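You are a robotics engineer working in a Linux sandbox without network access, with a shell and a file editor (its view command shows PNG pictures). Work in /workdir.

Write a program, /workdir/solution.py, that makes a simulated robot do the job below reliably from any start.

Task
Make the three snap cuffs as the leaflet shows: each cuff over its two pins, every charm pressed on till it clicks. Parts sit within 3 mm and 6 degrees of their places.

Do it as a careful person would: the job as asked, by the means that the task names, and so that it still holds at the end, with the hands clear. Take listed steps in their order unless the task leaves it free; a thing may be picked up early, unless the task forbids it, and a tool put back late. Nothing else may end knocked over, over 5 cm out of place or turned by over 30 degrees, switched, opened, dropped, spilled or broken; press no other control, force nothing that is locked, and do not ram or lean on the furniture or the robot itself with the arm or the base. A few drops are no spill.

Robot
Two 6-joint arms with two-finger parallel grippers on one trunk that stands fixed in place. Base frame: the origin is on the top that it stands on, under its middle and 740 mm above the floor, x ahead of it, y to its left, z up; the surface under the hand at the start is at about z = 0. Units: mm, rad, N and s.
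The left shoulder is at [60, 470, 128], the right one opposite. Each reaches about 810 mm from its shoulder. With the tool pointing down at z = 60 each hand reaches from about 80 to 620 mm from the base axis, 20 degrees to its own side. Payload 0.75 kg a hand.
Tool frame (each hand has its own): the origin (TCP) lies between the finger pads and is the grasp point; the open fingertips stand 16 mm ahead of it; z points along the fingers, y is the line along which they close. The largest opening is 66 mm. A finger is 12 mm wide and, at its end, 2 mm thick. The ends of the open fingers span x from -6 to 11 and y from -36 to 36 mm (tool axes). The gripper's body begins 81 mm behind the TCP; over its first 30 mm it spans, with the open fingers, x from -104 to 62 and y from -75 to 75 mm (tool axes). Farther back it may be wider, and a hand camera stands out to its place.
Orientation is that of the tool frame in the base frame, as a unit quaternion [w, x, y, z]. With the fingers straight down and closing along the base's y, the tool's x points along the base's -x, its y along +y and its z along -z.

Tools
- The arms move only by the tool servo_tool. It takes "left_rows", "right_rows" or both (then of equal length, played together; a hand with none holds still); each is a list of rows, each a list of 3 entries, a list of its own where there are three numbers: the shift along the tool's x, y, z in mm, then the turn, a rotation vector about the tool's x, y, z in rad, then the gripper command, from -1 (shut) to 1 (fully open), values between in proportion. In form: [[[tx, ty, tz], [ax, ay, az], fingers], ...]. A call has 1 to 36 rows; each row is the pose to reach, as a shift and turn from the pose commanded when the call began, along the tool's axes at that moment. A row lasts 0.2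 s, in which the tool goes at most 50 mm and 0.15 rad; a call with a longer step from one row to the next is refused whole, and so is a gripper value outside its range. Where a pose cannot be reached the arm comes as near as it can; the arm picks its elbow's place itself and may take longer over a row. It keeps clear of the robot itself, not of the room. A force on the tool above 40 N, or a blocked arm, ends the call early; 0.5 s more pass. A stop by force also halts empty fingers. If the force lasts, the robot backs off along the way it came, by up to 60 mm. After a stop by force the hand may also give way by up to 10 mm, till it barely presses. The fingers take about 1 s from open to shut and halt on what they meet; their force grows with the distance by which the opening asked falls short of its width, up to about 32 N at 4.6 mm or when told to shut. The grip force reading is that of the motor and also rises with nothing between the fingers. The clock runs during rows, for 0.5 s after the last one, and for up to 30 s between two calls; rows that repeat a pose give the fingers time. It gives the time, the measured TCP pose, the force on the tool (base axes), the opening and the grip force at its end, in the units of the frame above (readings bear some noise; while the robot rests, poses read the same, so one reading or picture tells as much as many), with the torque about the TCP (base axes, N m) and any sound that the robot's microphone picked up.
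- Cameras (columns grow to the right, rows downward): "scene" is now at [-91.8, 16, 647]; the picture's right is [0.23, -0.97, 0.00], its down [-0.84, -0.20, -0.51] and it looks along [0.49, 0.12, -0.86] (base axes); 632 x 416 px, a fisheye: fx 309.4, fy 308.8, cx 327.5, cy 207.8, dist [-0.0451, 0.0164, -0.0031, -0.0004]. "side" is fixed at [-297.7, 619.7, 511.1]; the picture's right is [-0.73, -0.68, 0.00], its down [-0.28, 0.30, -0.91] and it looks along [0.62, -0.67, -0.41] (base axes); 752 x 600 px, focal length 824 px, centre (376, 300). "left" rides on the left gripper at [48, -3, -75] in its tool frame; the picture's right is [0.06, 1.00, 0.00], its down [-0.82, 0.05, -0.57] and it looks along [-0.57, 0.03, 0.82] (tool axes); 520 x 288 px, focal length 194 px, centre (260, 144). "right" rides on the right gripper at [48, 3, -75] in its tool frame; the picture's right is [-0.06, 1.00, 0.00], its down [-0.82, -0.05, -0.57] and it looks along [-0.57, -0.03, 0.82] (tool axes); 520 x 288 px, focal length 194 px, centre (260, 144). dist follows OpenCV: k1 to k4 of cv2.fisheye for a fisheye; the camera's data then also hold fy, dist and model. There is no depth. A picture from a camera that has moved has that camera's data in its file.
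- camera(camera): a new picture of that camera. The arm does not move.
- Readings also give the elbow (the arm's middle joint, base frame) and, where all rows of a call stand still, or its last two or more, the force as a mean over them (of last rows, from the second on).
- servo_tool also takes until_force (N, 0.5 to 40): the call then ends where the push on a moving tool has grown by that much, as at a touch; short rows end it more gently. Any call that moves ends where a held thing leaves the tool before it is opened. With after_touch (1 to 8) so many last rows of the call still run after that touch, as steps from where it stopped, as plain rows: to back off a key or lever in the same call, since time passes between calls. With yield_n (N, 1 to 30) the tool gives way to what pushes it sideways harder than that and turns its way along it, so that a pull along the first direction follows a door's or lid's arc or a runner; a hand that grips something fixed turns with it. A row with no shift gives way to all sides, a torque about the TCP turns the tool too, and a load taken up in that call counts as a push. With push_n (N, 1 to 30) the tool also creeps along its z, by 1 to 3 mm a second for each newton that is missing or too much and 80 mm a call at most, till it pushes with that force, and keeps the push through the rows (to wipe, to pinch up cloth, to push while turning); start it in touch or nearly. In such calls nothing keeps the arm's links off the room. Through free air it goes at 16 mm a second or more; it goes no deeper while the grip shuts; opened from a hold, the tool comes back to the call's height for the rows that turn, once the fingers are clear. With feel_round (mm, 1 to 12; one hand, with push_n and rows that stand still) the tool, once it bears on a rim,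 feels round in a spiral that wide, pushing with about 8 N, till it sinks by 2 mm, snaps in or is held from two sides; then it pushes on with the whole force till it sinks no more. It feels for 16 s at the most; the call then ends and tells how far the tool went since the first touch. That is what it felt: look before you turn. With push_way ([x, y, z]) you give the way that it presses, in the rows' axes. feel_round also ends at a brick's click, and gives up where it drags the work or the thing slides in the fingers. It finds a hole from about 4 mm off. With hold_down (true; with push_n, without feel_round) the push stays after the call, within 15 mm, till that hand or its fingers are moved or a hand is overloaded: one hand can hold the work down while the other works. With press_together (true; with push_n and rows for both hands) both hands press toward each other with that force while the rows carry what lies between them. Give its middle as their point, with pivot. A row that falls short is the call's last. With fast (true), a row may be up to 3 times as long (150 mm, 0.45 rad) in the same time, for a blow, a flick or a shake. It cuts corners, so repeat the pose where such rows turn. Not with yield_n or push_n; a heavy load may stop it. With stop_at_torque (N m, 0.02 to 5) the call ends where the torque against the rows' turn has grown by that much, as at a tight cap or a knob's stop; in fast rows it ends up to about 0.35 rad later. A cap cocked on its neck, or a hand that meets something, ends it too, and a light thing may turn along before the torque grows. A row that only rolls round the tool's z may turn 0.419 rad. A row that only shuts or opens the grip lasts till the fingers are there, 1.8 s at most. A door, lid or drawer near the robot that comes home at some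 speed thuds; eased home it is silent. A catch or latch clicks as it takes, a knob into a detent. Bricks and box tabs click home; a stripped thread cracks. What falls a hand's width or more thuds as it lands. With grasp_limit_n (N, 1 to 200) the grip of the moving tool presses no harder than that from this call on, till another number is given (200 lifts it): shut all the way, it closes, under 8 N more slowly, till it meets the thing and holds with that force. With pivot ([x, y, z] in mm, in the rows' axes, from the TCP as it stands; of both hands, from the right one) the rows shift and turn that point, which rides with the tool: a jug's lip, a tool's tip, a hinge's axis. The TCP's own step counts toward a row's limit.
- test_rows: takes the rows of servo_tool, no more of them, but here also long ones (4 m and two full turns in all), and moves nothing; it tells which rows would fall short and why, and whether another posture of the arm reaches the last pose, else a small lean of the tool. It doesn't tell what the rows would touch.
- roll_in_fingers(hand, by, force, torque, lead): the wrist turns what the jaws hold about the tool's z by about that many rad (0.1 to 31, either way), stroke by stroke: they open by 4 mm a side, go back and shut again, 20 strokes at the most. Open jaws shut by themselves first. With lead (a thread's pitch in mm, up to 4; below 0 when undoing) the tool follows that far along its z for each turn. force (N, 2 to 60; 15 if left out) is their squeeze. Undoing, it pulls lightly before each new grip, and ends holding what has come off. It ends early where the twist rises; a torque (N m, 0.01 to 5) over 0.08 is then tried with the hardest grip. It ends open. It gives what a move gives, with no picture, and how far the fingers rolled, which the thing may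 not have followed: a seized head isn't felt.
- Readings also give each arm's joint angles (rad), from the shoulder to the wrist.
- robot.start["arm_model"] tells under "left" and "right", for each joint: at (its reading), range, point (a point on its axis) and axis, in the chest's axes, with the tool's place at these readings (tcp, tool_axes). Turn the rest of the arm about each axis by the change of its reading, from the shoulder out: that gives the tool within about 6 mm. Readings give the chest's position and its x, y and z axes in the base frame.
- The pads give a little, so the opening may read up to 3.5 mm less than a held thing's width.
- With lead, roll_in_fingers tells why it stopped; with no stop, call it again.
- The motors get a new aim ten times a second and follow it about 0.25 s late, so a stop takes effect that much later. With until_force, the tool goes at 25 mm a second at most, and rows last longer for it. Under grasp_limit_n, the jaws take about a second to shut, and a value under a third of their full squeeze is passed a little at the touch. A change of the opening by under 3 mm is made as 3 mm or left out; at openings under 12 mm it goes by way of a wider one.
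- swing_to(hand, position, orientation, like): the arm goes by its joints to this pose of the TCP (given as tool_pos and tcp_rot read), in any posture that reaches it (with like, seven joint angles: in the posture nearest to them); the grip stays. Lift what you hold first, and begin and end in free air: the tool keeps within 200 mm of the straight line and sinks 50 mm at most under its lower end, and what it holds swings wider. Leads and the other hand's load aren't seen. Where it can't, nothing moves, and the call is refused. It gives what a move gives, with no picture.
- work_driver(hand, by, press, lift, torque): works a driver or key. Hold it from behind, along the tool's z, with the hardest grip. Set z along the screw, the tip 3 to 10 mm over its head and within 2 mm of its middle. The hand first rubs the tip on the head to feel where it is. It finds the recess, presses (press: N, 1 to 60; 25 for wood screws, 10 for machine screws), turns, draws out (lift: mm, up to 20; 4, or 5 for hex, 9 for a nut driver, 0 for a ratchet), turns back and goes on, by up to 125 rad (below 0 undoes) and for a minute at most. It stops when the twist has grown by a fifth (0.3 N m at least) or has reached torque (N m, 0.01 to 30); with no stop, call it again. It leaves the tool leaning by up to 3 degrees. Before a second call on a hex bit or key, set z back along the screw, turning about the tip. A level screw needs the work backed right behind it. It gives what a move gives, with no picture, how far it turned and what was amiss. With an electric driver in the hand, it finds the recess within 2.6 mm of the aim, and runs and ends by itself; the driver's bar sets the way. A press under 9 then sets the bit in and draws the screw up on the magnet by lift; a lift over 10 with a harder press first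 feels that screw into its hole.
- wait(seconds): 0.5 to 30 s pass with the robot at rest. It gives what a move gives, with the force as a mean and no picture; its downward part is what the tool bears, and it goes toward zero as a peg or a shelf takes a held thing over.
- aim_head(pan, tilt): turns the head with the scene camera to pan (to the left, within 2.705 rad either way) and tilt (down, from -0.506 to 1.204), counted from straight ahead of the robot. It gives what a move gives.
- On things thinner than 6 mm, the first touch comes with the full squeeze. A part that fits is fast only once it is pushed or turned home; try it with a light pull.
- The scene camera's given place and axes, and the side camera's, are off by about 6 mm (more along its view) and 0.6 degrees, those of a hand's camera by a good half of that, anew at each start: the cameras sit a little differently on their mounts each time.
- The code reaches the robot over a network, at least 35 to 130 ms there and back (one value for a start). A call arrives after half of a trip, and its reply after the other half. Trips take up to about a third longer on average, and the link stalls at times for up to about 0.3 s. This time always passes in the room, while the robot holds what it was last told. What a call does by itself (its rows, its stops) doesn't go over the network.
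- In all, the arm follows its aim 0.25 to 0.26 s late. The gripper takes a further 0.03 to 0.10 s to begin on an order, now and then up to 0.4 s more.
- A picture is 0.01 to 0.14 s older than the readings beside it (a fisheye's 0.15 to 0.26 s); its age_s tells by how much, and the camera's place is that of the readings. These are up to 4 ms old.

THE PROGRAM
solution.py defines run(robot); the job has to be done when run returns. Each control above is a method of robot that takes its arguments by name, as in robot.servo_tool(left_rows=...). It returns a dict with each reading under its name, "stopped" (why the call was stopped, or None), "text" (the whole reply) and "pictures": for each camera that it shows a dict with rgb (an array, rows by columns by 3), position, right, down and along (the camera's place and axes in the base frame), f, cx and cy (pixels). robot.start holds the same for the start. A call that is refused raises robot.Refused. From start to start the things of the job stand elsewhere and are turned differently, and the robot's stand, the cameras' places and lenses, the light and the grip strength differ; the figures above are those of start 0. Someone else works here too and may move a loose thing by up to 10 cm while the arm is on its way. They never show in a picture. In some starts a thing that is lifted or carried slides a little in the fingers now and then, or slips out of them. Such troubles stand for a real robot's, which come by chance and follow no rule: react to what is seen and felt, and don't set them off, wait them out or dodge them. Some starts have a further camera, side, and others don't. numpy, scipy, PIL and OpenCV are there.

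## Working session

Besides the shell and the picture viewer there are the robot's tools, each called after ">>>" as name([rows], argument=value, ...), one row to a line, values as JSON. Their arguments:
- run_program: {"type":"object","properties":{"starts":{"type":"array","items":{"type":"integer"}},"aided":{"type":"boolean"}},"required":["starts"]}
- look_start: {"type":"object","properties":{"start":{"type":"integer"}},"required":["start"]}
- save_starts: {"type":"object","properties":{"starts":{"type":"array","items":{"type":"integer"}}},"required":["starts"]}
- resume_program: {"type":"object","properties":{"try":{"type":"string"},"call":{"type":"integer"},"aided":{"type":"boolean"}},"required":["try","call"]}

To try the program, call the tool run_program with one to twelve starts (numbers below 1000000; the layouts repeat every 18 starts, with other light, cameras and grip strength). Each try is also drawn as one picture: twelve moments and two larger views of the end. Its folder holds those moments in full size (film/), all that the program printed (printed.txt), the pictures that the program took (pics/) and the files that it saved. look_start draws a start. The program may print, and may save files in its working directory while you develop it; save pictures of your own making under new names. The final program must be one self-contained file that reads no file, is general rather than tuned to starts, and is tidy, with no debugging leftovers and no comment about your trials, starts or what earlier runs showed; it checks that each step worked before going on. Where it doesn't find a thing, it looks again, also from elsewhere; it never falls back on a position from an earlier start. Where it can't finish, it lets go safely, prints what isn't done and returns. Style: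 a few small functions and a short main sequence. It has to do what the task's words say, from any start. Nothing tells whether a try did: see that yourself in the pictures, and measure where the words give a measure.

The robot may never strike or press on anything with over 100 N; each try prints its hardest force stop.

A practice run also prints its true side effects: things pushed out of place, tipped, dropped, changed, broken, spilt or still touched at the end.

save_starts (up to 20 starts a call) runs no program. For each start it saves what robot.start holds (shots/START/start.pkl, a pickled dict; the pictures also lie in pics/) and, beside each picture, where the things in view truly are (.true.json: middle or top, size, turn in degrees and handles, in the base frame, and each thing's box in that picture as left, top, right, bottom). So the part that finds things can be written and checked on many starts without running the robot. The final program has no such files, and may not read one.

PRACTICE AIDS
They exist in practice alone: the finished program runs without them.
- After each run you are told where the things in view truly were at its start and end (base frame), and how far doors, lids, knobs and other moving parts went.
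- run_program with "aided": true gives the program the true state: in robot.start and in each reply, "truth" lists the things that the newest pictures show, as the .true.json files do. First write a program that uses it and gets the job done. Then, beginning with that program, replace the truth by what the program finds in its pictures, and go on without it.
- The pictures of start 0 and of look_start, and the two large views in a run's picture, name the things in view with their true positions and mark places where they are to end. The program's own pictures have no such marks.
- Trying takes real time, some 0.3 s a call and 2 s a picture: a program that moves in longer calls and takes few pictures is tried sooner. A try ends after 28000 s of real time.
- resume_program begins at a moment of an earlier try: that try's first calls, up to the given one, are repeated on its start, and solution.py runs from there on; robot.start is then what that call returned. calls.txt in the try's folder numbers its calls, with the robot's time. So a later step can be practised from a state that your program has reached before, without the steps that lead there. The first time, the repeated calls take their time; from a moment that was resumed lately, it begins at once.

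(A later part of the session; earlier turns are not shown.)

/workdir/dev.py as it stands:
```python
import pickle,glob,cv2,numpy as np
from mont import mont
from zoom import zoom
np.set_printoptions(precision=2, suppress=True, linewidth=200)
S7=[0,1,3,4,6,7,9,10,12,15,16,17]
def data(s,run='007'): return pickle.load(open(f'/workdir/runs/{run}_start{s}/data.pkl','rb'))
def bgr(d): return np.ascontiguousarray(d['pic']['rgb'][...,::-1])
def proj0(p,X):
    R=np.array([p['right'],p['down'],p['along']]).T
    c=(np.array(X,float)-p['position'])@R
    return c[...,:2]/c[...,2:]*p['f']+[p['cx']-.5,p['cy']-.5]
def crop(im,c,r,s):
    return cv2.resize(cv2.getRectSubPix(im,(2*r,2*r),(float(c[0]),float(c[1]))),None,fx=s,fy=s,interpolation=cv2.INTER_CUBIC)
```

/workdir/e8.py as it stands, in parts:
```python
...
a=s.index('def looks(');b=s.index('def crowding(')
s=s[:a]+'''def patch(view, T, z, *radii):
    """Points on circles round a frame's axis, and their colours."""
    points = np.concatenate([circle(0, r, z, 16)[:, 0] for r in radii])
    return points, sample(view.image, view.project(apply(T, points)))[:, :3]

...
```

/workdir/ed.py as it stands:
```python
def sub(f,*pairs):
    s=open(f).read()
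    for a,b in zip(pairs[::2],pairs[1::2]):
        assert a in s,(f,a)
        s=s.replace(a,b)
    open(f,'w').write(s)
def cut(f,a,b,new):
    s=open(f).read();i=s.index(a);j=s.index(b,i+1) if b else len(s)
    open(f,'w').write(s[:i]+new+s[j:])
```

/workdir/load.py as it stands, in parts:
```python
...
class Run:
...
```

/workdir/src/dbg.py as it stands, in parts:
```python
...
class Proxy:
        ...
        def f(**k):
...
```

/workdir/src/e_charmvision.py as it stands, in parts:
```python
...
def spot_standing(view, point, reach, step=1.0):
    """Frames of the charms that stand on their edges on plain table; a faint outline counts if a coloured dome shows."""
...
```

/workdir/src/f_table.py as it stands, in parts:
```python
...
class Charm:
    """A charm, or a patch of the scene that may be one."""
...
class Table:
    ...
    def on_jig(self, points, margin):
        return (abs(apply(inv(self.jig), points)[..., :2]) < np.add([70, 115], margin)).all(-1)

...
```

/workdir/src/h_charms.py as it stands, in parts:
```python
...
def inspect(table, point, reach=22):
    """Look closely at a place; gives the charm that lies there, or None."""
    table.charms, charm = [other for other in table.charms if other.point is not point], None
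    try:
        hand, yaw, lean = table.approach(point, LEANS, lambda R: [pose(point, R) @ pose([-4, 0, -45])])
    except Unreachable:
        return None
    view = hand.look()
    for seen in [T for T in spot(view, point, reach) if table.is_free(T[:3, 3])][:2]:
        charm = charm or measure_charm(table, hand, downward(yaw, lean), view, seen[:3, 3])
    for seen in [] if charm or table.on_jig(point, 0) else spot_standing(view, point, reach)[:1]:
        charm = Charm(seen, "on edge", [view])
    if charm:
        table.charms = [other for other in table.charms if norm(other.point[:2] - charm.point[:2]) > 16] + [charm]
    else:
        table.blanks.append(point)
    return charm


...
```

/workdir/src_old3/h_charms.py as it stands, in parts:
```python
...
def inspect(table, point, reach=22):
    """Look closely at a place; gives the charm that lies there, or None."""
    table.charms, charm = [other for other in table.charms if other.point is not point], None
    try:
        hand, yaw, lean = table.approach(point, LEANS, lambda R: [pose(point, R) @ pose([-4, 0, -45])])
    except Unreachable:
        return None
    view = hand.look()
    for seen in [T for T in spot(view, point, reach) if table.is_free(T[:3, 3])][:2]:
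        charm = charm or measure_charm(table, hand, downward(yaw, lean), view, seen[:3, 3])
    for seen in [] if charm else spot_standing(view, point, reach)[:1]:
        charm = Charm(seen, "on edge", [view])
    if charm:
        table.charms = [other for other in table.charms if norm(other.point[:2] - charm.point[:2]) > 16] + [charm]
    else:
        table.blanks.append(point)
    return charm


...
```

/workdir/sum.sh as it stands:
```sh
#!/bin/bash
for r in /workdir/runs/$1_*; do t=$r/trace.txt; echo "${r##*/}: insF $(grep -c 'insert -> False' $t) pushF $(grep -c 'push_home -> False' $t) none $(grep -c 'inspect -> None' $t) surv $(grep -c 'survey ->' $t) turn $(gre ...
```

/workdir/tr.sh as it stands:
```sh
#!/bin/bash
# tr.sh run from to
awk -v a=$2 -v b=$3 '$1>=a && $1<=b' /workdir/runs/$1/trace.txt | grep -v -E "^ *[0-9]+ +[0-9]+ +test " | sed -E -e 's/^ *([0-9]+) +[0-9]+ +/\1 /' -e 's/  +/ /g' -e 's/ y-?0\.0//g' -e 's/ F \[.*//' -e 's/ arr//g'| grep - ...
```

```bash
cd /workdir; python - <<'E'
from ed import *
sub('src/h_charms.py',"""    for seen in [] if charm or table.on_jig(point, 0) else spot_standing(view, point, reach)[:1]:
        charm = Charm(seen, "on edge", [view])
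""","""    for seen in [] if charm else spot_standing(view, point, reach)[:1]:
        charm = None if table.on_jig(seen[:3, 3], 20) else Charm(seen, "on edge", [view])
""")
E
./mk; for s in 72 78; do grep -B9 -m1 "no longer" runs/034_start$s/trace.txt | sed -E -e 's/^ *([0-9]+) +[0-9]+ +/\1 /' -e 's/  +/ /g' | cut -c1-130; done; echo; ./tr.sh 034_start76 575 640 "spot|rim |park|settle|approach" 130 | head -40
```

```text
465 inspect -> Charm(red T(172.4 36.0 9.5 y0.0 t0) n2) TRUE red [183.0, 37.0, 7.0] t0
465 fetch -> Charm(red T(172.4 36.0 9.5 y0.0 t0) n2)
465 pick Charm(red T(172.4 36.0 9.5 y0.0 t0) n2) 
467 move T(300.0 -470.0 260.0 y180.0 t0) miss [ 2.6 1.5 3.4 -1.1 -0.1 0.2] F [-8.5 0.3 -7.2]
469 move T(173.2 33.1 30.5 y104.5 t0) miss [-2. -3.9 2.8 -0.9 0.6 0. ] F [-1.1 4.6 -2.2]
469 approach -> L yaw -75 (0) lean 0
470 grip -> 32 30.50
470 close_on L T(172.4 36.0 9.5 y0.0 t0) arr
471 spot -> v471 [] lying
472 close_on !! Trouble('a charm is no longer where it was seen')
271 settle -> [-0.3 -0.5 -0.5 -0. 0.1 -0. ]
272 move T(146.3 -241.5 4.5 y-125.7 t0) miss [ 0.1 1. 0.2 0.3 -0. -0.2] F [-0.8 1.6 -0.3]
272 settle -> [ 0.1 1. 0.2 0.3 -0. -0.2]
273 grip -> 0 0.00
274 grip -> 32 31.90
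277 approach -> R yaw 24 (-45) lean 0
278 grip -> 32 31.90
278 close_on R T(146.3 -241.6 9.5 y0.0 t0) arr
279 spot -> v279 [] lying
280 close_on !! Trouble('a charm is no longer where it was seen')

575 pick -> [R T(0.5 0.0 -5.6 y-153.8 t0)]
575 stage R T(0.5 0.0 -5.6 y-153.8 t0) [39 -46]
577 set_down R T(0.5 0.0 -5.6 y-153.8 t0) [ 252. -322. 6.]
579 move T(252.5 -321.8 2.4 y-157.4 t0) miss [-0.3 -1.6 -2.5 -0.5 0.1 -0.4]
580 move T(252.8 -320.2 5.0 y-157.0 t1) miss [-0.1 -0.1 -0.1 -0.1 -0. -0. ]
581 grip -> 30 30.50
582 stage -> [Charm(None T(252.0 -322.0 9.5 t0) n0) 22.63]
583 close_on R T(252.0 -322.0 9.5 t0)
588 move T(251.5 -319.3 4.8 y-157.4 t39) miss [ 0.3 0.3 -0.3 -0. 0.1 0. ]
589 grip -> 0 17.40
589 close_on -> T(1.7 0.0 -4.1 y-151.8 t39)
589 quarter_turn R T(1.7 0.0 -4.1 y-151.8 t39) 9.50
590 set_down R T(1.7 0.0 -4.1 y-151.8 t39) [ 252.5 -319.1 9.5] 28
591 move T(253.1 -318.9 16.2 y-157.4 t46) miss [ 2.8 2.4 2. 26. 2.6 22.6]
592 move T(253.1 -318.9 6.7 y-157.4 t46) miss [ 2.4 2. -7.1 25.5 2.8 22.4]
593 move T(250.7 -320.9 13.8 y-157.3 t49) miss [ 0.1 0. -0.3 -0.1 -0. -0. ]
594 grip -> 28 28.30
594 quarter_turn -> [ 249.4 -320.3 9.5]
595 move T(250.0 -320.8 29.1 y-157.0 t49) miss [ 0.1 -0.9 12.8 -0.6 0. -0.1]
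599 grip -> 0 17.40
599 quarter_turn R T(2.3 -0.0 -3.6 y-151.9 t39) 6
600 set_down R T(2.3 -0.0 -3.6 y-151.9 t39) [ 249.4 -320.3 6. ] 28
601 move T(250.1 -320.0 13.4 y-157.4 t46) miss [ 3.5 2.2 0.2 29.7 0.6 24.8]
602 move T(250.1 -320.0 3.9 y-157.4 t46) miss [ 3.5 2.3 -9.3 29.7 0.6 24.7]
603 move T(246.6 -322.3 13.2 y-158.4 t49) miss [ 0.2 0.2 0.1 -0.1 0. 0.2]
604 grip -> 28 28.30
604 quarter_turn -> [ 245.5 -321.7 6. ]
605 grip -> 32 32.20
606 move T(246.1 -322.1 28.2 y-158.5 t49) miss [ 0. 0. 15. 0. 0. 0.]
607 move T(246.1 -322.1 38.2 y-158.5 t49) miss [ 0.6 1.9 7.4 -0.3 0.2 -0.1]
607 turn_over -> [ 252. -322. 9.5]
607 inspect [ 252. -322. 9.5] 30
609 move T(245.5 -324.0 45.8 y-158.5 t49) miss [-0.8 -2.7 -3. -0.4 0. -0.1]
610 move T(255.2 -319.6 54.5 y-142.4 t0) miss [-2. -3.6 -3.2 -1.2 0.3 0. ]
617 inspect -> Charm(purple T(244.1 -320.4 9.5 t0) n3) TRUE purple [251.0, -316.0, 7.0] t0
617 fetch -> Charm(purple T(244.1 -320.4 9.5 t0) n3)
617 pick Charm(purple T(244.1 -320.4 9.5 t0) n3) 
620 grip -> 32 32.20
620 close_on R T(244.1 -320.4 9.5 t0)
625 move T(244.4 -320.3 4.5 y-140.9 t0) miss [-0.1 -0.6 0.9 -0.3 -0.1 -0. ]
```

>>> run_program(starts=[80,81,84,85,86,87,88,89,94,95,98,99], aided=true)

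```text
start 80: the program ran to its end; ended at 877 s after 589 calls; force stops 0; side effects: none; picture: runs/035_start80/film.png
truly, at the start (base frame, mm): brown leather cuff middle [232.0, 203.0, 20.0], turned -9.0 degrees; black leather cuff middle [246.0, 286.0, 20.0], turned -9.0 degrees; beige leather cuff middle [239.0, 244.0, 20.0], turned -9.0 degrees; teal snap charm middle [312.0, -338.0, 7.0], turned 169.0 degrees; yellow snap charm middle [482.0, -368.0, 7.0], turned -82.0 degrees; teal snap charm middle [449.0, -111.0, 7.0], turned 180.0 degrees; red snap charm middle [74.0, -298.0, 7.0], turned -12.0 degrees; white snap charm middle [158.0, 37.0, 7.0], turned 144.0 degrees; white snap charm middle [405.0, -134.0, 7.0], turned -60.0 degrees; red snap charm middle [59.0, -149.0, 7.0], turned 145.0 degrees; purple snap charm middle [188.0, -67.0, 7.0], turned -70.0 degrees; green snap charm middle [324.0, -91.0, 19.0], turned -151.0 degrees; purple snap charm middle [361.0, -274.0, 15.0], turned 130.0 degrees; black round bead middle [367.0, 502.0, 15.0], turned 90.0 degrees; pink letter bead middle [367.0, 426.0, 15.0], turned -90.0 degrees; white round bead middle [329.0, 464.0, 15.0], turned 90.0 degrees
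truly, at the end (base frame, mm): brown leather cuff middle [351.0, -11.0, 24.0], turned -90.0 degrees; black leather cuff middle [305.0, -10.0, 24.0], turned -90.0 degrees; beige leather cuff middle [260.0, -10.0, 24.0], turned -90.0 degrees; teal snap charm middle [351.0, 23.0, 31.0], turned -161.0 degrees; yellow snap charm middle [351.0, -11.0, 31.0], turned -40.0 degrees; teal snap charm middle [351.0, -45.0, 31.0], turned -167.0 degrees; red snap charm middle [305.0, 41.0, 31.0], turned -141.0 degrees; white snap charm middle [305.0, -27.0, 31.0], turned 171.0 degrees; white snap charm middle [305.0, 7.0, 31.0], turned -41.0 degrees; red snap charm middle [305.0, -61.0, 31.0], turned 50.0 degrees; purple snap charm middle [260.0, 24.0, 31.0], turned -73.0 degrees; green snap charm middle [260.0, -10.0, 31.0], turned -79.0 degrees; purple snap charm middle [260.0, -44.0, 31.0], turned 145.0 degrees; teal round bead middle [291.0, 464.0, 15.0], turned 90.0 degrees; red letter bead middle [291.0, 502.0, 15.0], turned -90.0 degrees; blue letter bead middle [291.0, 426.0, 15.0], turned -90.0 degrees
All three cuffs are made.
calls 589 tests 89 clock 876.6 cpu 21 snaps 10

start 81: the program ran to its end; ended at 1417 s after 906 calls; force stops 0; side effects: none; picture: runs/035_start81/film.png
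truly, at the start (base frame, mm): brown leather cuff middle [292.0, 196.0, 20.0], turned -5.0 degrees; black leather cuff middle [300.0, 280.0, 20.0], turned -5.0 degrees; beige leather cuff middle [296.0, 238.0, 20.0], turned -5.0 degrees; teal snap charm middle [425.0, -6.0, 7.0], turned -48.0 degrees; yellow snap charm middle [158.0, -124.0, 7.0], turned 122.0 degrees; teal snap charm middle [498.0, -161.0, 7.0], turned 83.0 degrees; red snap charm middle [288.0, -156.0, 7.0], turned 77.0 degrees; white snap charm middle [216.0, 66.0, 7.0], turned -157.0 degrees; white snap charm middle [401.0, -112.0, 7.0], turned -19.0 degrees; red snap charm middle [370.0, 14.0, 19.0], turned 138.0 degrees; purple snap charm middle [424.0, -261.0, 7.0], turned 38.0 degrees; green snap charm middle [160.0, -307.0, 7.0], turned 132.0 degrees; purple snap charm middle [173.0, -358.0, 7.0], turned 168.0 degrees; charm board middle [310.0, -245.0, 7.0], turned -90.0 degrees; cuff rest middle [296.0, 238.0, 8.0], turned -95.0 degrees; cuff leaflet middle [588.0, 112.0, 133.0], turned -80.0 degrees
truly, at the end (base frame, mm): brown leather cuff middle [351.0, -10.0, 24.0], turned -90.0 degrees; black leather cuff middle [306.0, -9.0, 24.0], turned -90.0 degrees; beige leather cuff middle [260.0, -10.0, 24.0], turned -90.0 degrees; teal snap charm middle [351.0, 24.0, 31.0], turned -41.0 degrees; yellow snap charm middle [351.0, -10.0, 31.0], turned 133.0 degrees; teal snap charm middle [351.0, -44.0, 31.0], turned 131.0 degrees; red snap charm middle [306.0, -60.0, 31.0], turned -93.0 degrees; white snap charm middle [306.0, -26.0, 31.0], turned -116.0 degrees; white snap charm middle [306.0, 8.0, 31.0], turned -27.0 degrees; red snap charm middle [305.0, 42.0, 31.0], turned 75.0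 degrees; purple snap charm middle [260.0, -44.0, 31.0], turned 76.0 degrees; green snap charm middle [260.0, -10.0, 31.0], turned 156.0 degrees; purple snap charm middle [260.0, 24.0, 31.0], turned -165.0 degrees; teal round bead middle [291.0, 464.0, 15.0], turned 90.0 degrees; red letter bead middle [291.0, 502.0, 15.0], turned -90.0 degrees; white round bead middle [329.0, 464.0, 15.0], turned 90.0 degrees
Trouble: a charm could not be gripped
All three cuffs are made.
calls 906 tests 134 clock 1416.6 cpu 41 snaps 10

start 84: the program ran to its end; ended at 941 s after 613 calls; force stops 0; side effects: none; picture: runs/035_start84/film.png
truly, at the start (base frame, mm): brown leather cuff middle [243.0, 187.0, 20.0], turned -20.0 degrees; black leather cuff middle [271.0, 266.0, 20.0], turned -20.0 degrees; beige leather cuff middle [257.0, 227.0, 20.0], turned -20.0 degrees; teal snap charm middle [193.0, -320.0, 7.0], turned -168.0 degrees; yellow snap charm middle [254.0, -255.0, 7.0], turned 80.0 degrees; teal snap charm middle [352.0, -233.0, 15.0], turned 7.0 degrees; red snap charm middle [441.0, -83.0, 7.0], turned 133.0 degrees; white snap charm middle [147.0, -136.0, 7.0], turned 39.0 degrees; white snap charm middle [238.0, -95.0, 19.0], turned 118.0 degrees; red snap charm middle [442.0, 33.0, 7.0], turned 1.0 degrees; purple snap charm middle [476.0, -275.0, 7.0], turned -82.0 degrees; green snap charm middle [124.0, -54.0, 7.0], turned 145.0 degrees; purple snap charm middle [437.0, -157.0, 7.0], turned 133.0 degrees; charm board middle [370.0, -261.0, 7.0], turned -98.0 degrees; cuff rest middle [257.0, 227.0, 8.0], turned -110.0 degrees; cuff leaflet middle [616.0, -120.0, 133.0], turned -86.0 degrees
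truly, at the end (base frame, mm): brown leather cuff middle [350.0, -11.0, 24.0], turned -90.0 degrees; black leather cuff middle [305.0, -10.0, 24.0], turned -90.0 degrees; beige leather cuff middle [259.0, -11.0, 24.0], turned -90.0 degrees; teal snap charm middle [350.0, -45.0, 31.0], turned -160.0 degrees; yellow snap charm middle [350.0, -11.0, 31.0], turned 91.0 degrees; teal snap charm middle [350.0, 23.0, 31.0], turned 14.0 degrees; red snap charm middle [305.0, 41.0, 31.0], turned 152.0 degrees; white snap charm middle [305.0, 7.0, 31.0], turned 26.0 degrees; white snap charm middle [305.0, -27.0, 31.0], turned -168.0 degrees; red snap charm middle [305.0, -61.0, 31.0], turned 8.0 degrees; purple snap charm middle [259.0, 23.0, 31.0], turned 8.0 degrees; green snap charm middle [259.0, -11.0, 31.0], turned 71.0 degrees; purple snap charm middle [259.0, -45.0, 31.0], turned 143.0 degrees; red letter bead middle [291.0, 502.0, 15.0], turned -90.0 degrees; blue letter bead middle [291.0, 426.0, 15.0], turned -90.0 degrees; purple letter bead middle [253.0, 464.0, 15.0], turned -90.0 degrees
All three cuffs are made.
calls 613 tests 82 clock 940.5 cpu 24 snaps 10

start 85: the program ran to its end; ended at 978 s after 638 calls; force stops 0; side effects: none; picture: runs/035_start85/film.png
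truly, at the start (base frame, mm): brown leather cuff middle [308.0, 223.0, 20.0], turned 13.0 degrees; black leather cuff middle [289.0, 305.0, 20.0], turned 13.0 degrees; beige leather cuff middle [298.0, 264.0, 20.0], turned 13.0 degrees; teal snap charm middle [212.0, 3.0, 7.0], turned 173.0 degrees; yellow snap charm middle [92.0, -245.0, 7.0], turned -117.0 degrees; teal snap charm middle [313.0, -236.0, 15.0], turned -59.0 degrees; red snap charm middle [510.0, -236.0, 7.0], turned -4.0 degrees; white snap charm middle [475.0, -320.0, 7.0], turned -105.0 degrees; white snap charm middle [459.0, -203.0, 7.0], turned 125.0 degrees; red snap charm middle [429.0, 120.0, 7.0], turned -15.0 degrees; purple snap charm middle [108.0, -199.0, 7.0], turned 74.0 degrees; green snap charm middle [332.0, 23.0, 19.0], turned -103.0 degrees; purple snap charm middle [432.0, 26.0, 7.0], turned 96.0 degrees; cuff rest middle [298.0, 264.0, 8.0], turned -77.0 degrees; charm board middle [310.0, -245.0, 7.0], turned -90.0 degrees; yellow letter bead middle [367.0, 388.0, 15.0], turned -90.0 degrees
truly, at the end (base frame, mm): brown leather cuff middle [350.0, -11.0, 24.0], turned -90.0 degrees; black leather cuff middle [305.0, -9.0, 24.0], turned -90.0 degrees; beige leather cuff middle [258.0, -9.0, 24.0], turned -90.0 degrees; teal snap charm middle [350.0, 23.0, 31.0], turned -137.0 degrees; yellow snap charm middle [350.0, -11.0, 31.0], turned 111.0 degrees; teal snap charm middle [350.0, -45.0, 31.0], turned 31.0 degrees; red snap charm middle [305.0, -60.0, 31.0], turned -178.0 degrees; white snap charm middle [305.0, -26.0, 31.0], turned -64.0 degrees; white snap charm middle [305.0, 8.0, 31.0], turned -162.0 degrees; red snap charm middle [305.0, 42.0, 31.0], turned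 -32.0 degrees; purple snap charm middle [258.0, -43.0, 31.0], turned 47.0 degrees; green snap charm middle [258.0, -9.0, 31.0], turned 157.0 degrees; purple snap charm middle [258.0, 25.0, 31.0], turned 68.0 degrees; red letter bead middle [291.0, 502.0, 15.0], turned -90.0 degrees; blue letter bead middle [291.0, 426.0, 15.0], turned -90.0 degrees; purple letter bead middle [253.0, 464.0, 15.0], turned -90.0 degrees
Trouble: a charm is no longer where it was seen
All three cuffs are made.
calls 638 tests 86 clock 978.0 cpu 22 snaps 10

start 86: the program ran to its end; ended at 954 s after 658 calls; force stops 0; side effects: none; picture: runs/035_start86/film.png
truly, at the start (base frame, mm): brown leather cuff middle [228.0, 192.0, 20.0], turned -10.0 degrees; black leather cuff middle [243.0, 275.0, 20.0], turned -10.0 degrees; beige leather cuff middle [236.0, 233.0, 20.0], turned -10.0 degrees; teal snap charm middle [431.0, -355.0, 7.0], turned 50.0 degrees; yellow snap charm middle [178.0, -234.0, 7.0], turned -46.0 degrees; teal snap charm middle [397.0, -130.0, 7.0], turned 68.0 degrees; red snap charm middle [177.0, -125.0, 7.0], turned 101.0 degrees; white snap charm middle [468.0, -210.0, 7.0], turned -106.0 degrees; white snap charm middle [308.0, -225.0, 18.0], turned 38.0 degrees; red snap charm middle [255.0, -237.0, 15.0], turned -165.0 degrees; purple snap charm middle [481.0, -254.0, 7.0], turned 10.0 degrees; green snap charm middle [148.0, -305.0, 7.0], turned 109.0 degrees; purple snap charm middle [325.0, -389.0, 7.0], turned 92.0 degrees; black round bead middle [367.0, 502.0, 15.0], turned 90.0 degrees; pink letter bead middle [367.0, 426.0, 15.0], turned -90.0 degrees; white round bead middle [329.0, 464.0, 15.0], turned 90.0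 degrees
truly, at the end (base frame, mm): brown leather cuff middle [351.0, -10.0, 24.0], turned -90.0 degrees; black leather cuff middle [305.0, -11.0, 24.0], turned -90.0 degrees; beige leather cuff middle [258.0, -11.0, 24.0], turned -90.0 degrees; teal snap charm middle [351.0, -44.0, 31.0], turned 89.0 degrees; yellow snap charm middle [351.0, -10.0, 31.0], turned -51.0 degrees; teal snap charm middle [351.0, 24.0, 31.0], turned 78.0 degrees; red snap charm middle [304.0, 40.0, 31.0], turned 94.0 degrees; white snap charm middle [305.0, 6.0, 31.0], turned -73.0 degrees; white snap charm middle [305.0, -28.0, 31.0], turned 51.0 degrees; red snap charm middle [305.0, -62.0, 31.0], turned -109.0 degrees; purple snap charm middle [258.0, 23.0, 31.0], turned 66.0 degrees; green snap charm middle [258.0, -11.0, 31.0], turned 113.0 degrees; purple snap charm middle [258.0, -45.0, 31.0], turned 140.0 degrees; teal round bead middle [291.0, 464.0, 15.0], turned 90.0 degrees; red letter bead middle [291.0, 502.0, 15.0], turned -90.0 degrees; white round bead middle [329.0, 464.0, 15.0], turned 90.0 degrees
Trouble: a charm is no longer where it was seen
All three cuffs are made.
calls 658 tests 82 clock 954.1 cpu 22 snaps 10

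start 87: the program ran to its end; ended at 1226 s after 860 calls; force stops 0; side effects: none; picture: runs/035_start87/film.png
truly, at the start (base frame, mm): brown leather cuff middle [207.0, 224.0, 20.0], turned -22.0 degrees; black leather cuff middle [238.0, 302.0, 20.0], turned -22.0 degrees; beige leather cuff middle [223.0, 263.0, 20.0], turned -22.0 degrees; teal snap charm middle [428.0, -351.0, 7.0], turned -85.0 degrees; yellow snap charm middle [349.0, -225.0, 15.0], turned -154.0 degrees; teal snap charm middle [376.0, -380.0, 7.0], turned 21.0 degrees; red snap charm middle [439.0, 19.0, 7.0], turned 46.0 degrees; white snap charm middle [440.0, -84.0, 7.0], turned -82.0 degrees; white snap charm middle [92.0, -268.0, 7.0], turned -19.0 degrees; red snap charm middle [109.0, -123.0, 7.0], turned -168.0 degrees; purple snap charm middle [167.0, -33.0, 7.0], turned 158.0 degrees; green snap charm middle [304.0, -252.0, 15.0], turned 35.0 degrees; purple snap charm middle [214.0, -89.0, 7.0], turned 1.0 degrees; charm board middle [332.0, -233.0, 7.0], turned -102.0 degrees; cuff leaflet middle [620.0, -114.0, 133.0], turned -97.0 degrees; cuff rest middle [223.0, 263.0, 8.0], turned -112.0 degrees
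truly, at the end (base frame, mm): brown leather cuff middle [351.0, -10.0, 24.0], turned -90.0 degrees; black leather cuff middle [304.0, -10.0, 24.0], turned -90.0 degrees; beige leather cuff middle [259.0, -10.0, 24.0], turned -90.0 degrees; teal snap charm middle [351.0, 24.0, 31.0], turned -46.0 degrees; yellow snap charm middle [351.0, -10.0, 31.0], turned 178.0 degrees; teal snap charm middle [351.0, -44.0, 31.0], turned 59.0 degrees; red snap charm middle [304.0, 41.0, 31.0], turned 50.0 degrees; white snap charm middle [304.0, 7.0, 31.0], turned -155.0 degrees; white snap charm middle [304.0, -27.0, 31.0], turned -74.0 degrees; red snap charm middle [304.0, -61.0, 31.0], turned 74.0 degrees; purple snap charm middle [259.0, 24.0, 31.0], turned 142.0 degrees; green snap charm middle [259.0, -10.0, 31.0], turned -37.0 degrees; purple snap charm middle [258.0, -44.0, 31.0], turned 51.0 degrees; red letter bead middle [291.0, 502.0, 15.0], turned -90.0 degrees; blue letter bead middle [291.0, 426.0, 15.0], turned -90.0 degrees; purple letter bead middle [253.0, 464.0, 15.0], turned -90.0 degrees
Trouble: a thing slipped out of the left hand
All three cuffs are made.
calls 860 tests 116 clock 1226.0 cpu 28 snaps 10

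start 88: the program ran to its end; ended at 943 s after 652 calls; force stops 0; side effects: none; picture: runs/035_start88/film.png
truly, at the start (base frame, mm): brown leather cuff middle [274.0, 135.0, 20.0], turned -4.0 degrees; black leather cuff middle [280.0, 219.0, 20.0], turned -4.0 degrees; beige leather cuff middle [277.0, 177.0, 20.0], turned -4.0 degrees; teal snap charm middle [305.0, -404.0, 7.0], turned 52.0 degrees; yellow snap charm middle [330.0, -183.0, 7.0], turned 7.0 degrees; teal snap charm middle [135.0, -88.0, 7.0], turned 99.0 degrees; red snap charm middle [531.0, -260.0, 7.0], turned 68.0 degrees; white snap charm middle [123.0, -273.0, 7.0], turned 65.0 degrees; white snap charm middle [400.0, -75.0, 7.0], turned -124.0 degrees; red snap charm middle [337.0, -140.0, 7.0], turned -33.0 degrees; purple snap charm middle [332.0, -380.0, 7.0], turned -140.0 degrees; green snap charm middle [391.0, -191.0, 7.0], turned -45.0 degrees; purple snap charm middle [67.0, -329.0, 7.0], turned -150.0 degrees; pen leaflet middle [538.0, 600.0, 133.0], turned -90.0 degrees; charm board middle [260.0, -295.0, 7.0], turned -90.0 degrees; pink letter bead middle [317.0, 376.0, 15.0], turned -90.0 degrees
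truly, at the end (base frame, mm): brown leather cuff middle [302.0, -61.0, 24.0], turned -90.0 degrees; black leather cuff middle [254.0, -61.0, 24.0], turned -90.0 degrees; beige leather cuff middle [209.0, -61.0, 24.0], turned -90.0 degrees; teal snap charm middle [301.0, -27.0, 31.0], turned 99.0 degrees; yellow snap charm middle [302.0, -61.0, 31.0], turned 104.0 degrees; teal snap charm middle [302.0, -95.0, 31.0], turned 45.0 degrees; red snap charm middle [254.0, -10.0, 31.0], turned 111.0 degrees; white snap charm middle [254.0, -78.0, 31.0], turned 52.0 degrees; white snap charm middle [254.0, -44.0, 31.0], turned -106.0 degrees; red snap charm middle [254.0, -112.0, 31.0], turned 19.0 degrees; purple snap charm middle [209.0, -27.0, 31.0], turned 89.0 degrees; green snap charm middle [209.0, -61.0, 31.0], turned -15.0 degrees; purple snap charm middle [209.0, -95.0, 31.0], turned 57.0 degrees; white round bead middle [279.0, 414.0, 15.0], turned 90.0 degrees; red letter bead middle [241.0, 452.0, 15.0], turned -90.0 degrees; teal round bead middle [241.0, 414.0, 15.0], turned 90.0 degrees
All three cuffs are made.
calls 652 tests 115 clock 943.4 cpu 23 snaps 10

start 89: the program ran to its end; ended at 3263 s after 2193 calls; force stops 0; side effects: none; picture: runs/035_start89/film.png
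truly, at the start (base frame, mm): brown leather cuff middle [226.0, 190.0, 20.0], turned -11.0 degrees; black leather cuff middle [242.0, 273.0, 20.0], turned -11.0 degrees; beige leather cuff middle [234.0, 231.0, 20.0], turned -11.0 degrees; teal snap charm middle [407.0, 20.0, 7.0], turned 112.0 degrees; yellow snap charm middle [212.0, 64.0, 7.0], turned 15.0 degrees; teal snap charm middle [186.0, -193.0, 7.0], turned 175.0 degrees; red snap charm middle [200.0, -10.0, 7.0], turned -83.0 degrees; white snap charm middle [214.0, -120.0, 7.0], turned -69.0 degrees; white snap charm middle [81.0, -93.0, 7.0], turned -168.0 degrees; red snap charm middle [321.0, -352.0, 15.0], turned -13.0 degrees; purple snap charm middle [142.0, -346.0, 7.0], turned -18.0 degrees; green snap charm middle [418.0, -146.0, 7.0], turned 7.0 degrees; purple snap charm middle [174.0, -234.0, 7.0], turned -150.0 degrees; cuff rest middle [234.0, 231.0, 8.0], turned -101.0 degrees; charm board middle [346.0, -289.0, 7.0], turned -80.0 degrees; cuff leaflet middle [633.0, 31.0, 133.0], turned -94.0 degrees
truly, at the end (base frame, mm): brown leather cuff middle [352.0, -9.0, 24.0], turned -90.0 degrees; black leather cuff middle [305.0, -9.0, 24.0], turned -90.0 degrees; beige leather cuff middle [258.0, -10.0, 24.0], turned -90.0 degrees; teal snap charm middle [352.0, 25.0, 31.0], turned 111.0 degrees; yellow snap charm middle [352.0, -9.0, 31.0], turned -17.0 degrees; teal snap charm middle [352.0, -43.0, 31.0], turned 162.0 degrees; red snap charm middle [305.0, 42.0, 31.0], turned -75.0 degrees; white snap charm middle [305.0, -26.0, 31.0], turned -44.0 degrees; white snap charm middle [32.0, -94.0, 4.0], turned -164.0 degrees; purple snap charm middle [258.0, 24.0, 31.0], turned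 -7.0 degrees; green snap charm middle [258.0, -10.0, 31.0], turned 25.0 degrees; purple snap charm middle [258.0, -44.0, 31.0], turned -158.0 degrees; white round bead middle [329.0, 464.0, 15.0], turned 90.0 degrees; black round bead middle [329.0, 502.0, 15.0], turned 90.0 degrees; red letter bead middle [291.0, 502.0, 15.0], turned -90.0 degrees; blue letter bead middle [291.0, 426.0, 15.0], turned -90.0 degrees
Trouble: no white charm was found
Trouble: no white charm was found
Trouble: no white charm was found
Trouble: no white charm was found
Trouble: no white charm was found
Not done: the white charm on the black cuff
calls 2193 tests 549 clock 3262.9 cpu 224 snaps 9

start 94: the program ran to its end; ended at 901 s after 606 calls; force stops 0; side effects: none; picture: runs/035_start94/film.png
truly, at the start (base frame, mm): brown leather cuff middle [324.0, 172.0, 20.0], turned -16.0 degrees; black leather cuff middle [347.0, 252.0, 20.0], turned -16.0 degrees; beige leather cuff middle [336.0, 212.0, 20.0], turned -16.0 degrees; teal snap charm middle [407.0, -18.0, 7.0], turned -116.0 degrees; yellow snap charm middle [179.0, -102.0, 7.0], turned -38.0 degrees; teal snap charm middle [328.0, -213.0, 7.0], turned -71.0 degrees; red snap charm middle [436.0, -374.0, 7.0], turned 178.0 degrees; white snap charm middle [68.0, -265.0, 7.0], turned -63.0 degrees; white snap charm middle [395.0, -201.0, 7.0], turned 42.0 degrees; red snap charm middle [195.0, 14.0, 7.0], turned -177.0 degrees; purple snap charm middle [384.0, -366.0, 7.0], turned -64.0 degrees; green snap charm middle [265.0, -146.0, 15.0], turned 96.0 degrees; purple snap charm middle [211.0, -15.0, 7.0], turned 48.0 degrees; cuff rest middle [336.0, 212.0, 8.0], turned -106.0 degrees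; charm board middle [206.0, -221.0, 7.0], turned -78.0 degrees; orange letter bead middle [329.0, 388.0, 15.0], turned -90.0 degrees
truly, at the end (base frame, mm): brown leather cuff middle [350.0, -11.0, 24.0], turned -90.0 degrees; black leather cuff middle [305.0, -11.0, 24.0], turned -90.0 degrees; beige leather cuff middle [259.0, -9.0, 24.0], turned -90.0 degrees; teal snap charm middle [350.0, 23.0, 31.0], turned -108.0 degrees; yellow snap charm middle [350.0, -11.0, 31.0], turned -38.0 degrees; teal snap charm middle [350.0, -45.0, 31.0], turned -58.0 degrees; red snap charm middle [305.0, 40.0, 31.0], turned -132.0 degrees; white snap charm middle [306.0, -28.0, 31.0], turned -148.0 degrees; white snap charm middle [305.0, 6.0, 31.0], turned 68.0 degrees; red snap charm middle [306.0, -62.0, 31.0], turned 166.0 degrees; purple snap charm middle [260.0, -43.0, 31.0], turned -15.0 degrees; green snap charm middle [259.0, -9.0, 31.0], turned 107.0 degrees; purple snap charm middle [259.0, 25.0, 31.0], turned -114.0 degrees; red letter bead middle [291.0, 502.0, 15.0], turned -90.0 degrees; teal round bead middle [291.0, 464.0, 15.0], turned 90.0 degrees; black round bead middle [329.0, 502.0, 15.0], turned 90.0 degrees
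All three cuffs are made.
calls 606 tests 85 clock 900.6 cpu 22 snaps 10

start 95: the program ran to its end; ended at 884 s after 578 calls; force stops 0; side effects: none; picture: runs/035_start95/film.png
truly, at the start (base frame, mm): brown leather cuff middle [241.0, 123.0, 20.0], turned 19.0 degrees; black leather cuff middle [214.0, 203.0, 20.0], turned 19.0 degrees; beige leather cuff middle [228.0, 163.0, 20.0], turned 19.0 degrees; teal snap charm middle [232.0, -33.0, 19.0], turned -32.0 degrees; yellow snap charm middle [405.0, -97.0, 7.0], turned -145.0 degrees; teal snap charm middle [301.0, -419.0, 7.0], turned 37.0 degrees; red snap charm middle [95.0, -158.0, 7.0], turned -46.0 degrees; white snap charm middle [98.0, -78.0, 7.0], turned 60.0 degrees; white snap charm middle [388.0, 68.0, 7.0], turned 15.0 degrees; red snap charm middle [144.0, -87.0, 7.0], turned 132.0 degrees; purple snap charm middle [234.0, -426.0, 7.0], turned -155.0 degrees; green snap charm middle [282.0, -146.0, 19.0], turned 1.0 degrees; purple snap charm middle [215.0, -472.0, 7.0], turned 2.0 degrees; black round bead middle [317.0, 452.0, 15.0], turned 90.0 degrees; pen leaflet middle [539.0, 600.0, 133.0], turned -90.0 degrees; black round bead middle [279.0, 452.0, 15.0], turned 90.0 degrees
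truly, at the end (base frame, mm): brown leather cuff middle [301.0, -61.0, 24.0], turned -90.0 degrees; black leather cuff middle [255.0, -61.0, 24.0], turned -90.0 degrees; beige leather cuff middle [210.0, -60.0, 24.0], turned -90.0 degrees; teal snap charm middle [301.0, -95.0, 31.0], turned -82.0 degrees; yellow snap charm middle [301.0, -61.0, 31.0], turned -133.0 degrees; teal snap charm middle [301.0, -27.0, 31.0], turned 85.0 degrees; red snap charm middle [254.0, -112.0, 31.0], turned -100.0 degrees; white snap charm middle [254.0, -78.0, 31.0], turned -9.0 degrees; white snap charm middle [255.0, -44.0, 31.0], turned 4.0 degrees; red snap charm middle [255.0, -10.0, 31.0], turned 86.0 degrees; purple snap charm middle [210.0, -26.0, 31.0], turned -98.0 degrees; green snap charm middle [210.0, -60.0, 31.0], turned 77.0 degrees; purple snap charm middle [210.0, -94.0, 31.0], turned 71.0 degrees; black round bead middle [317.0, 452.0, 15.0], turned 90.0 degrees; red letter bead middle [241.0, 452.0, 15.0], turned -90.0 degrees; pen end knob middle [203.0, 452.0, 16.0], turned 90.0 degrees
All three cuffs are made.
calls 578 tests 80 clock 883.7 cpu 21 snaps 10

start 98: the program ran to its end; ended at 1036 s after 736 calls; force stops 0; side effects: none; picture: runs/035_start98/film.png
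truly, at the start (base frame, mm): brown leather cuff middle [232.0, 203.0, 20.0], turned -9.0 degrees; black leather cuff middle [246.0, 286.0, 20.0], turned -9.0 degrees; beige leather cuff middle [239.0, 244.0, 20.0], turned -9.0 degrees; teal snap charm middle [312.0, -338.0, 7.0], turned 169.0 degrees; yellow snap charm middle [482.0, -368.0, 7.0], turned -82.0 degrees; teal snap charm middle [449.0, -110.0, 7.0], turned 180.0 degrees; red snap charm middle [74.0, -298.0, 7.0], turned -12.0 degrees; white snap charm middle [158.0, 37.0, 7.0], turned 144.0 degrees; white snap charm middle [405.0, -134.0, 7.0], turned -60.0 degrees; red snap charm middle [60.0, -149.0, 7.0], turned 145.0 degrees; purple snap charm middle [188.0, -67.0, 7.0], turned -70.0 degrees; green snap charm middle [324.0, -91.0, 19.0], turned -151.0 degrees; purple snap charm middle [361.0, -274.0, 15.0], turned 130.0 degrees; black round bead middle [367.0, 502.0, 15.0], turned 90.0 degrees; pink letter bead middle [367.0, 426.0, 15.0], turned -90.0 degrees; white round bead middle [329.0, 464.0, 15.0], turned 90.0 degrees
truly, at the end (base frame, mm): brown leather cuff middle [350.0, -10.0, 24.0], turned -90.0 degrees; black leather cuff middle [304.0, -11.0, 24.0], turned -90.0 degrees; beige leather cuff middle [260.0, -10.0, 24.0], turned -90.0 degrees; teal snap charm middle [351.0, -44.0, 31.0], turned -162.0 degrees; yellow snap charm middle [350.0, -10.0, 31.0], turned -45.0 degrees; teal snap charm middle [350.0, 24.0, 31.0], turned -166.0 degrees; red snap charm middle [304.0, 40.0, 31.0], turned -132.0 degrees; white snap charm middle [304.0, -28.0, 31.0], turned 167.0 degrees; white snap charm middle [304.0, 6.0, 31.0], turned -42.0 degrees; red snap charm middle [304.0, -62.0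, 31.0], turned 44.0 degrees; purple snap charm middle [260.0, -44.0, 31.0], turned -70.0 degrees; green snap charm middle [260.0, -10.0, 31.0], turned -70.0 degrees; purple snap charm middle [260.0, 24.0, 31.0], turned 130.0 degrees; red letter bead middle [291.0, 502.0, 15.0], turned -90.0 degrees; black round bead middle [329.0, 502.0, 15.0], turned 90.0 degrees; teal round bead middle [291.0, 464.0, 15.0], turned 90.0 degrees
Trouble: a thing slipped out of the left hand
All three cuffs are made.
calls 736 tests 106 clock 1036.1 cpu 26 snaps 10

start 99: the program ran to its end; ended at 1048 s after 676 calls; force stops 0; side effects: none; picture: runs/035_start99/film.png
truly, at the start (base frame, mm): brown leather cuff middle [292.0, 197.0, 20.0], turned -5.0 degrees; black leather cuff middle [299.0, 280.0, 20.0], turned -5.0 degrees; beige leather cuff middle [296.0, 238.0, 20.0], turned -5.0 degrees; teal snap charm middle [425.0, -6.0, 7.0], turned -48.0 degrees; yellow snap charm middle [158.0, -124.0, 7.0], turned 122.0 degrees; teal snap charm middle [498.0, -161.0, 7.0], turned 83.0 degrees; red snap charm middle [288.0, -156.0, 7.0], turned 77.0 degrees; white snap charm middle [216.0, 66.0, 7.0], turned -157.0 degrees; white snap charm middle [401.0, -111.0, 7.0], turned -19.0 degrees; red snap charm middle [370.0, 14.0, 19.0], turned 138.0 degrees; purple snap charm middle [424.0, -261.0, 7.0], turned 38.0 degrees; green snap charm middle [160.0, -307.0, 7.0], turned 132.0 degrees; purple snap charm middle [173.0, -358.0, 7.0], turned 168.0 degrees; charm board middle [310.0, -245.0, 7.0], turned -90.0 degrees; cuff leaflet middle [588.0, 112.0, 133.0], turned -80.0 degrees; cuff rest middle [296.0, 238.0, 8.0], turned -95.0 degrees
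truly, at the end (base frame, mm): brown leather cuff middle [351.0, -11.0, 24.0], turned -90.0 degrees; black leather cuff middle [305.0, -10.0, 24.0], turned -90.0 degrees; beige leather cuff middle [260.0, -11.0, 24.0], turned -90.0 degrees; teal snap charm middle [351.0, -45.0, 31.0], turned -54.0 degrees; yellow snap charm middle [351.0, -11.0, 31.0], turned 104.0 degrees; teal snap charm middle [351.0, 23.0, 31.0], turned 136.0 degrees; red snap charm middle [305.0, 41.0, 31.0], turned -122.0 degrees; white snap charm middle [305.0, -27.0, 31.0], turned 148.0 degrees; white snap charm middle [305.0, 7.0, 31.0], turned -16.0 degrees; red snap charm middle [305.0, -61.0, 31.0], turned 83.0 degrees; purple snap charm middle [260.0, 23.0, 31.0], turned 77.0 degrees; green snap charm middle [260.0, -11.0, 31.0], turned 153.0 degrees; purple snap charm middle [260.0, -45.0, 31.0], turned -175.0 degrees; blue letter bead middle [291.0, 426.0, 15.0], turned -90.0 degrees; red letter bead middle [291.0, 502.0, 15.0], turned -90.0 degrees; purple letter bead middle [253.0, 464.0, 15.0], turned -90.0 degrees
All three cuffs are made.
calls 676 tests 87 clock 1047.8 cpu 24 snaps 10
```

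```bash
cd /workdir; ./sum.sh 035; grep -n -E "TRUE white \[(8[0-9]|3[0-9])\.0, -9" runs/035_start89/trace.txt | cut -c1-150 | head -5; n=$(grep -m1 "set_charm  black 2" runs/035_start89/trace.txt | awk '{print $1}'); ./tr.sh 035_start89 $n $((n+40)) "rim |park|settle|grip|move|close_on|set_down" 200 | head -24; cat > t.py <<'E'
from load import *
R=Run('035_start89');last=None
for l in R.d['looks']:
    for x in l['truth']:
        if 'white snap' in x['name'] and x['centre'][0]<120 and x['centre']!=last: last=x['centre'];print(l['n'],x['centre'],x['tilt'])
fs=sorted(f for f in glob.glob(R.dir+'/pics/*scene.png'));fs.sort(key=lambda f:int(f.split('/')[-1].split('_')[0]));print(fs[:4])
cv2.imwrite('v/a.png',np.hstack([cv2.resize(cv2.imread(f)[200:,150:550],None,fx=1.8,fy=1.8) for f in (fs[1],fs[3])]))
E
python t.py
```

```text
035_start80: insF 0 pushF 0 none 0 surv 1 turn 0 stage 2 missgrip 0 oor 0 stop 0; 
035_start81: insF 0 pushF 0 none 13 surv 3 turn 2 stage 3 missgrip 0 oor 0 stop 0; 
035_start84: insF 0 pushF 0 none 0 surv 1 turn 1 stage 3 missgrip 0 oor 0 stop 0; 
035_start85: insF 0 pushF 0 none 0 surv 2 turn 0 stage 3 missgrip 0 oor 0 stop 0; 
035_start86: insF 0 pushF 0 none 0 surv 2 turn 0 stage 2 missgrip 0 oor 0 stop 0; 
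035_start87: insF 7 pushF 0 none 0 surv 2 turn 0 stage 2 missgrip 0 oor 0 stop 1; 
035_start88: insF 1 pushF 0 none 2 surv 1 turn 1 stage 1 missgrip 0 oor 0 stop 0; 
035_start89: insF 3 pushF 0 none 27 surv 10 turn 1 stage 2 missgrip 0 oor 0 stop 0; 
035_start94: insF 0 pushF 0 none 0 surv 1 turn 1 stage 3 missgrip 0 oor 0 stop 0; 
035_start95: insF 0 pushF 0 none 2 surv 1 turn 0 stage 2 missgrip 0 oor 0 stop 0; 
035_start98: insF 3 pushF 0 none 1 surv 2 turn 0 stage 2 missgrip 0 oor 0 stop 1; 
035_start99: insF 0 pushF 0 none 1 surv 1 turn 2 stage 3 missgrip 0 oor 0 stop 0; 
143: 221   363     inspect -> Charm(white T(71.2 -92.0 6.5 y0.0 t0) n2) TRUE white [81.0, -93.0, 7.0] t0
411: 538   819     inspect -> None TRUE white [32.0, -94.0, 4.0] t0
535 insert -> True
535 set_charm black 2
535 fetch white
535 inspect [ 71.2 -92. 6.5]
537 approach -> R yaw 133 (45) lean -24
538 spot -> v538 []
538 spot -> v538 [] standing
538 spot -> v538 [] standing
538 inspect -> None TRUE white [32.0, -94.0, 4.0] t0
538 inspect [ 170. -234. 12.]
540 approach -> R yaw 65 (0) lean 0
541 spot -> v541 [[-6. 0. 0.]]
544 spot -> v544 [[0. 1. 0.]]
547 spot -> v547 [[ 2. -1. 0.]]
547 inspect -> Charm(purple T(164.7 -233.4 9.5 t0) n3) TRUE purple [174.0, -234.0, 7.0] t0
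547 inspect [292. 116. 12.]
551 approach -> L yaw -57 (0) lean 0
552 spot -> v552 []
552 spot -> v552 [[6. 2. 0.] [-19. -3. 0.]] standing
552 spot -> v552 [[6. 2. 0.] [-19. -3. 0.] [ 3. 20. 0.] [22. -2. 0.] [-21. -22. 0.] [ 22. -22. 0.]] standing
552 inspect -> None TRUE teal [352.0, 25.0, 31.0] t0
552 inspect [ 138. -346. 12.]
556 approach -> R yaw 58 (0) lean 0
557 spot -> v557 [[-6. 0. 0.]]
11 [81.0, -93.0, 7.0] 0
538 [32.0, -94.0, 4.0] 0
['/workdir/runs/035_start89/pics/000_scene.png', '/workdir/runs/035_start89/pics/008_scene.png', '/workdir/runs/035_start89/pics/643_scene.png', '/workdir/runs/035_start89/pics/888_scene.png']
```

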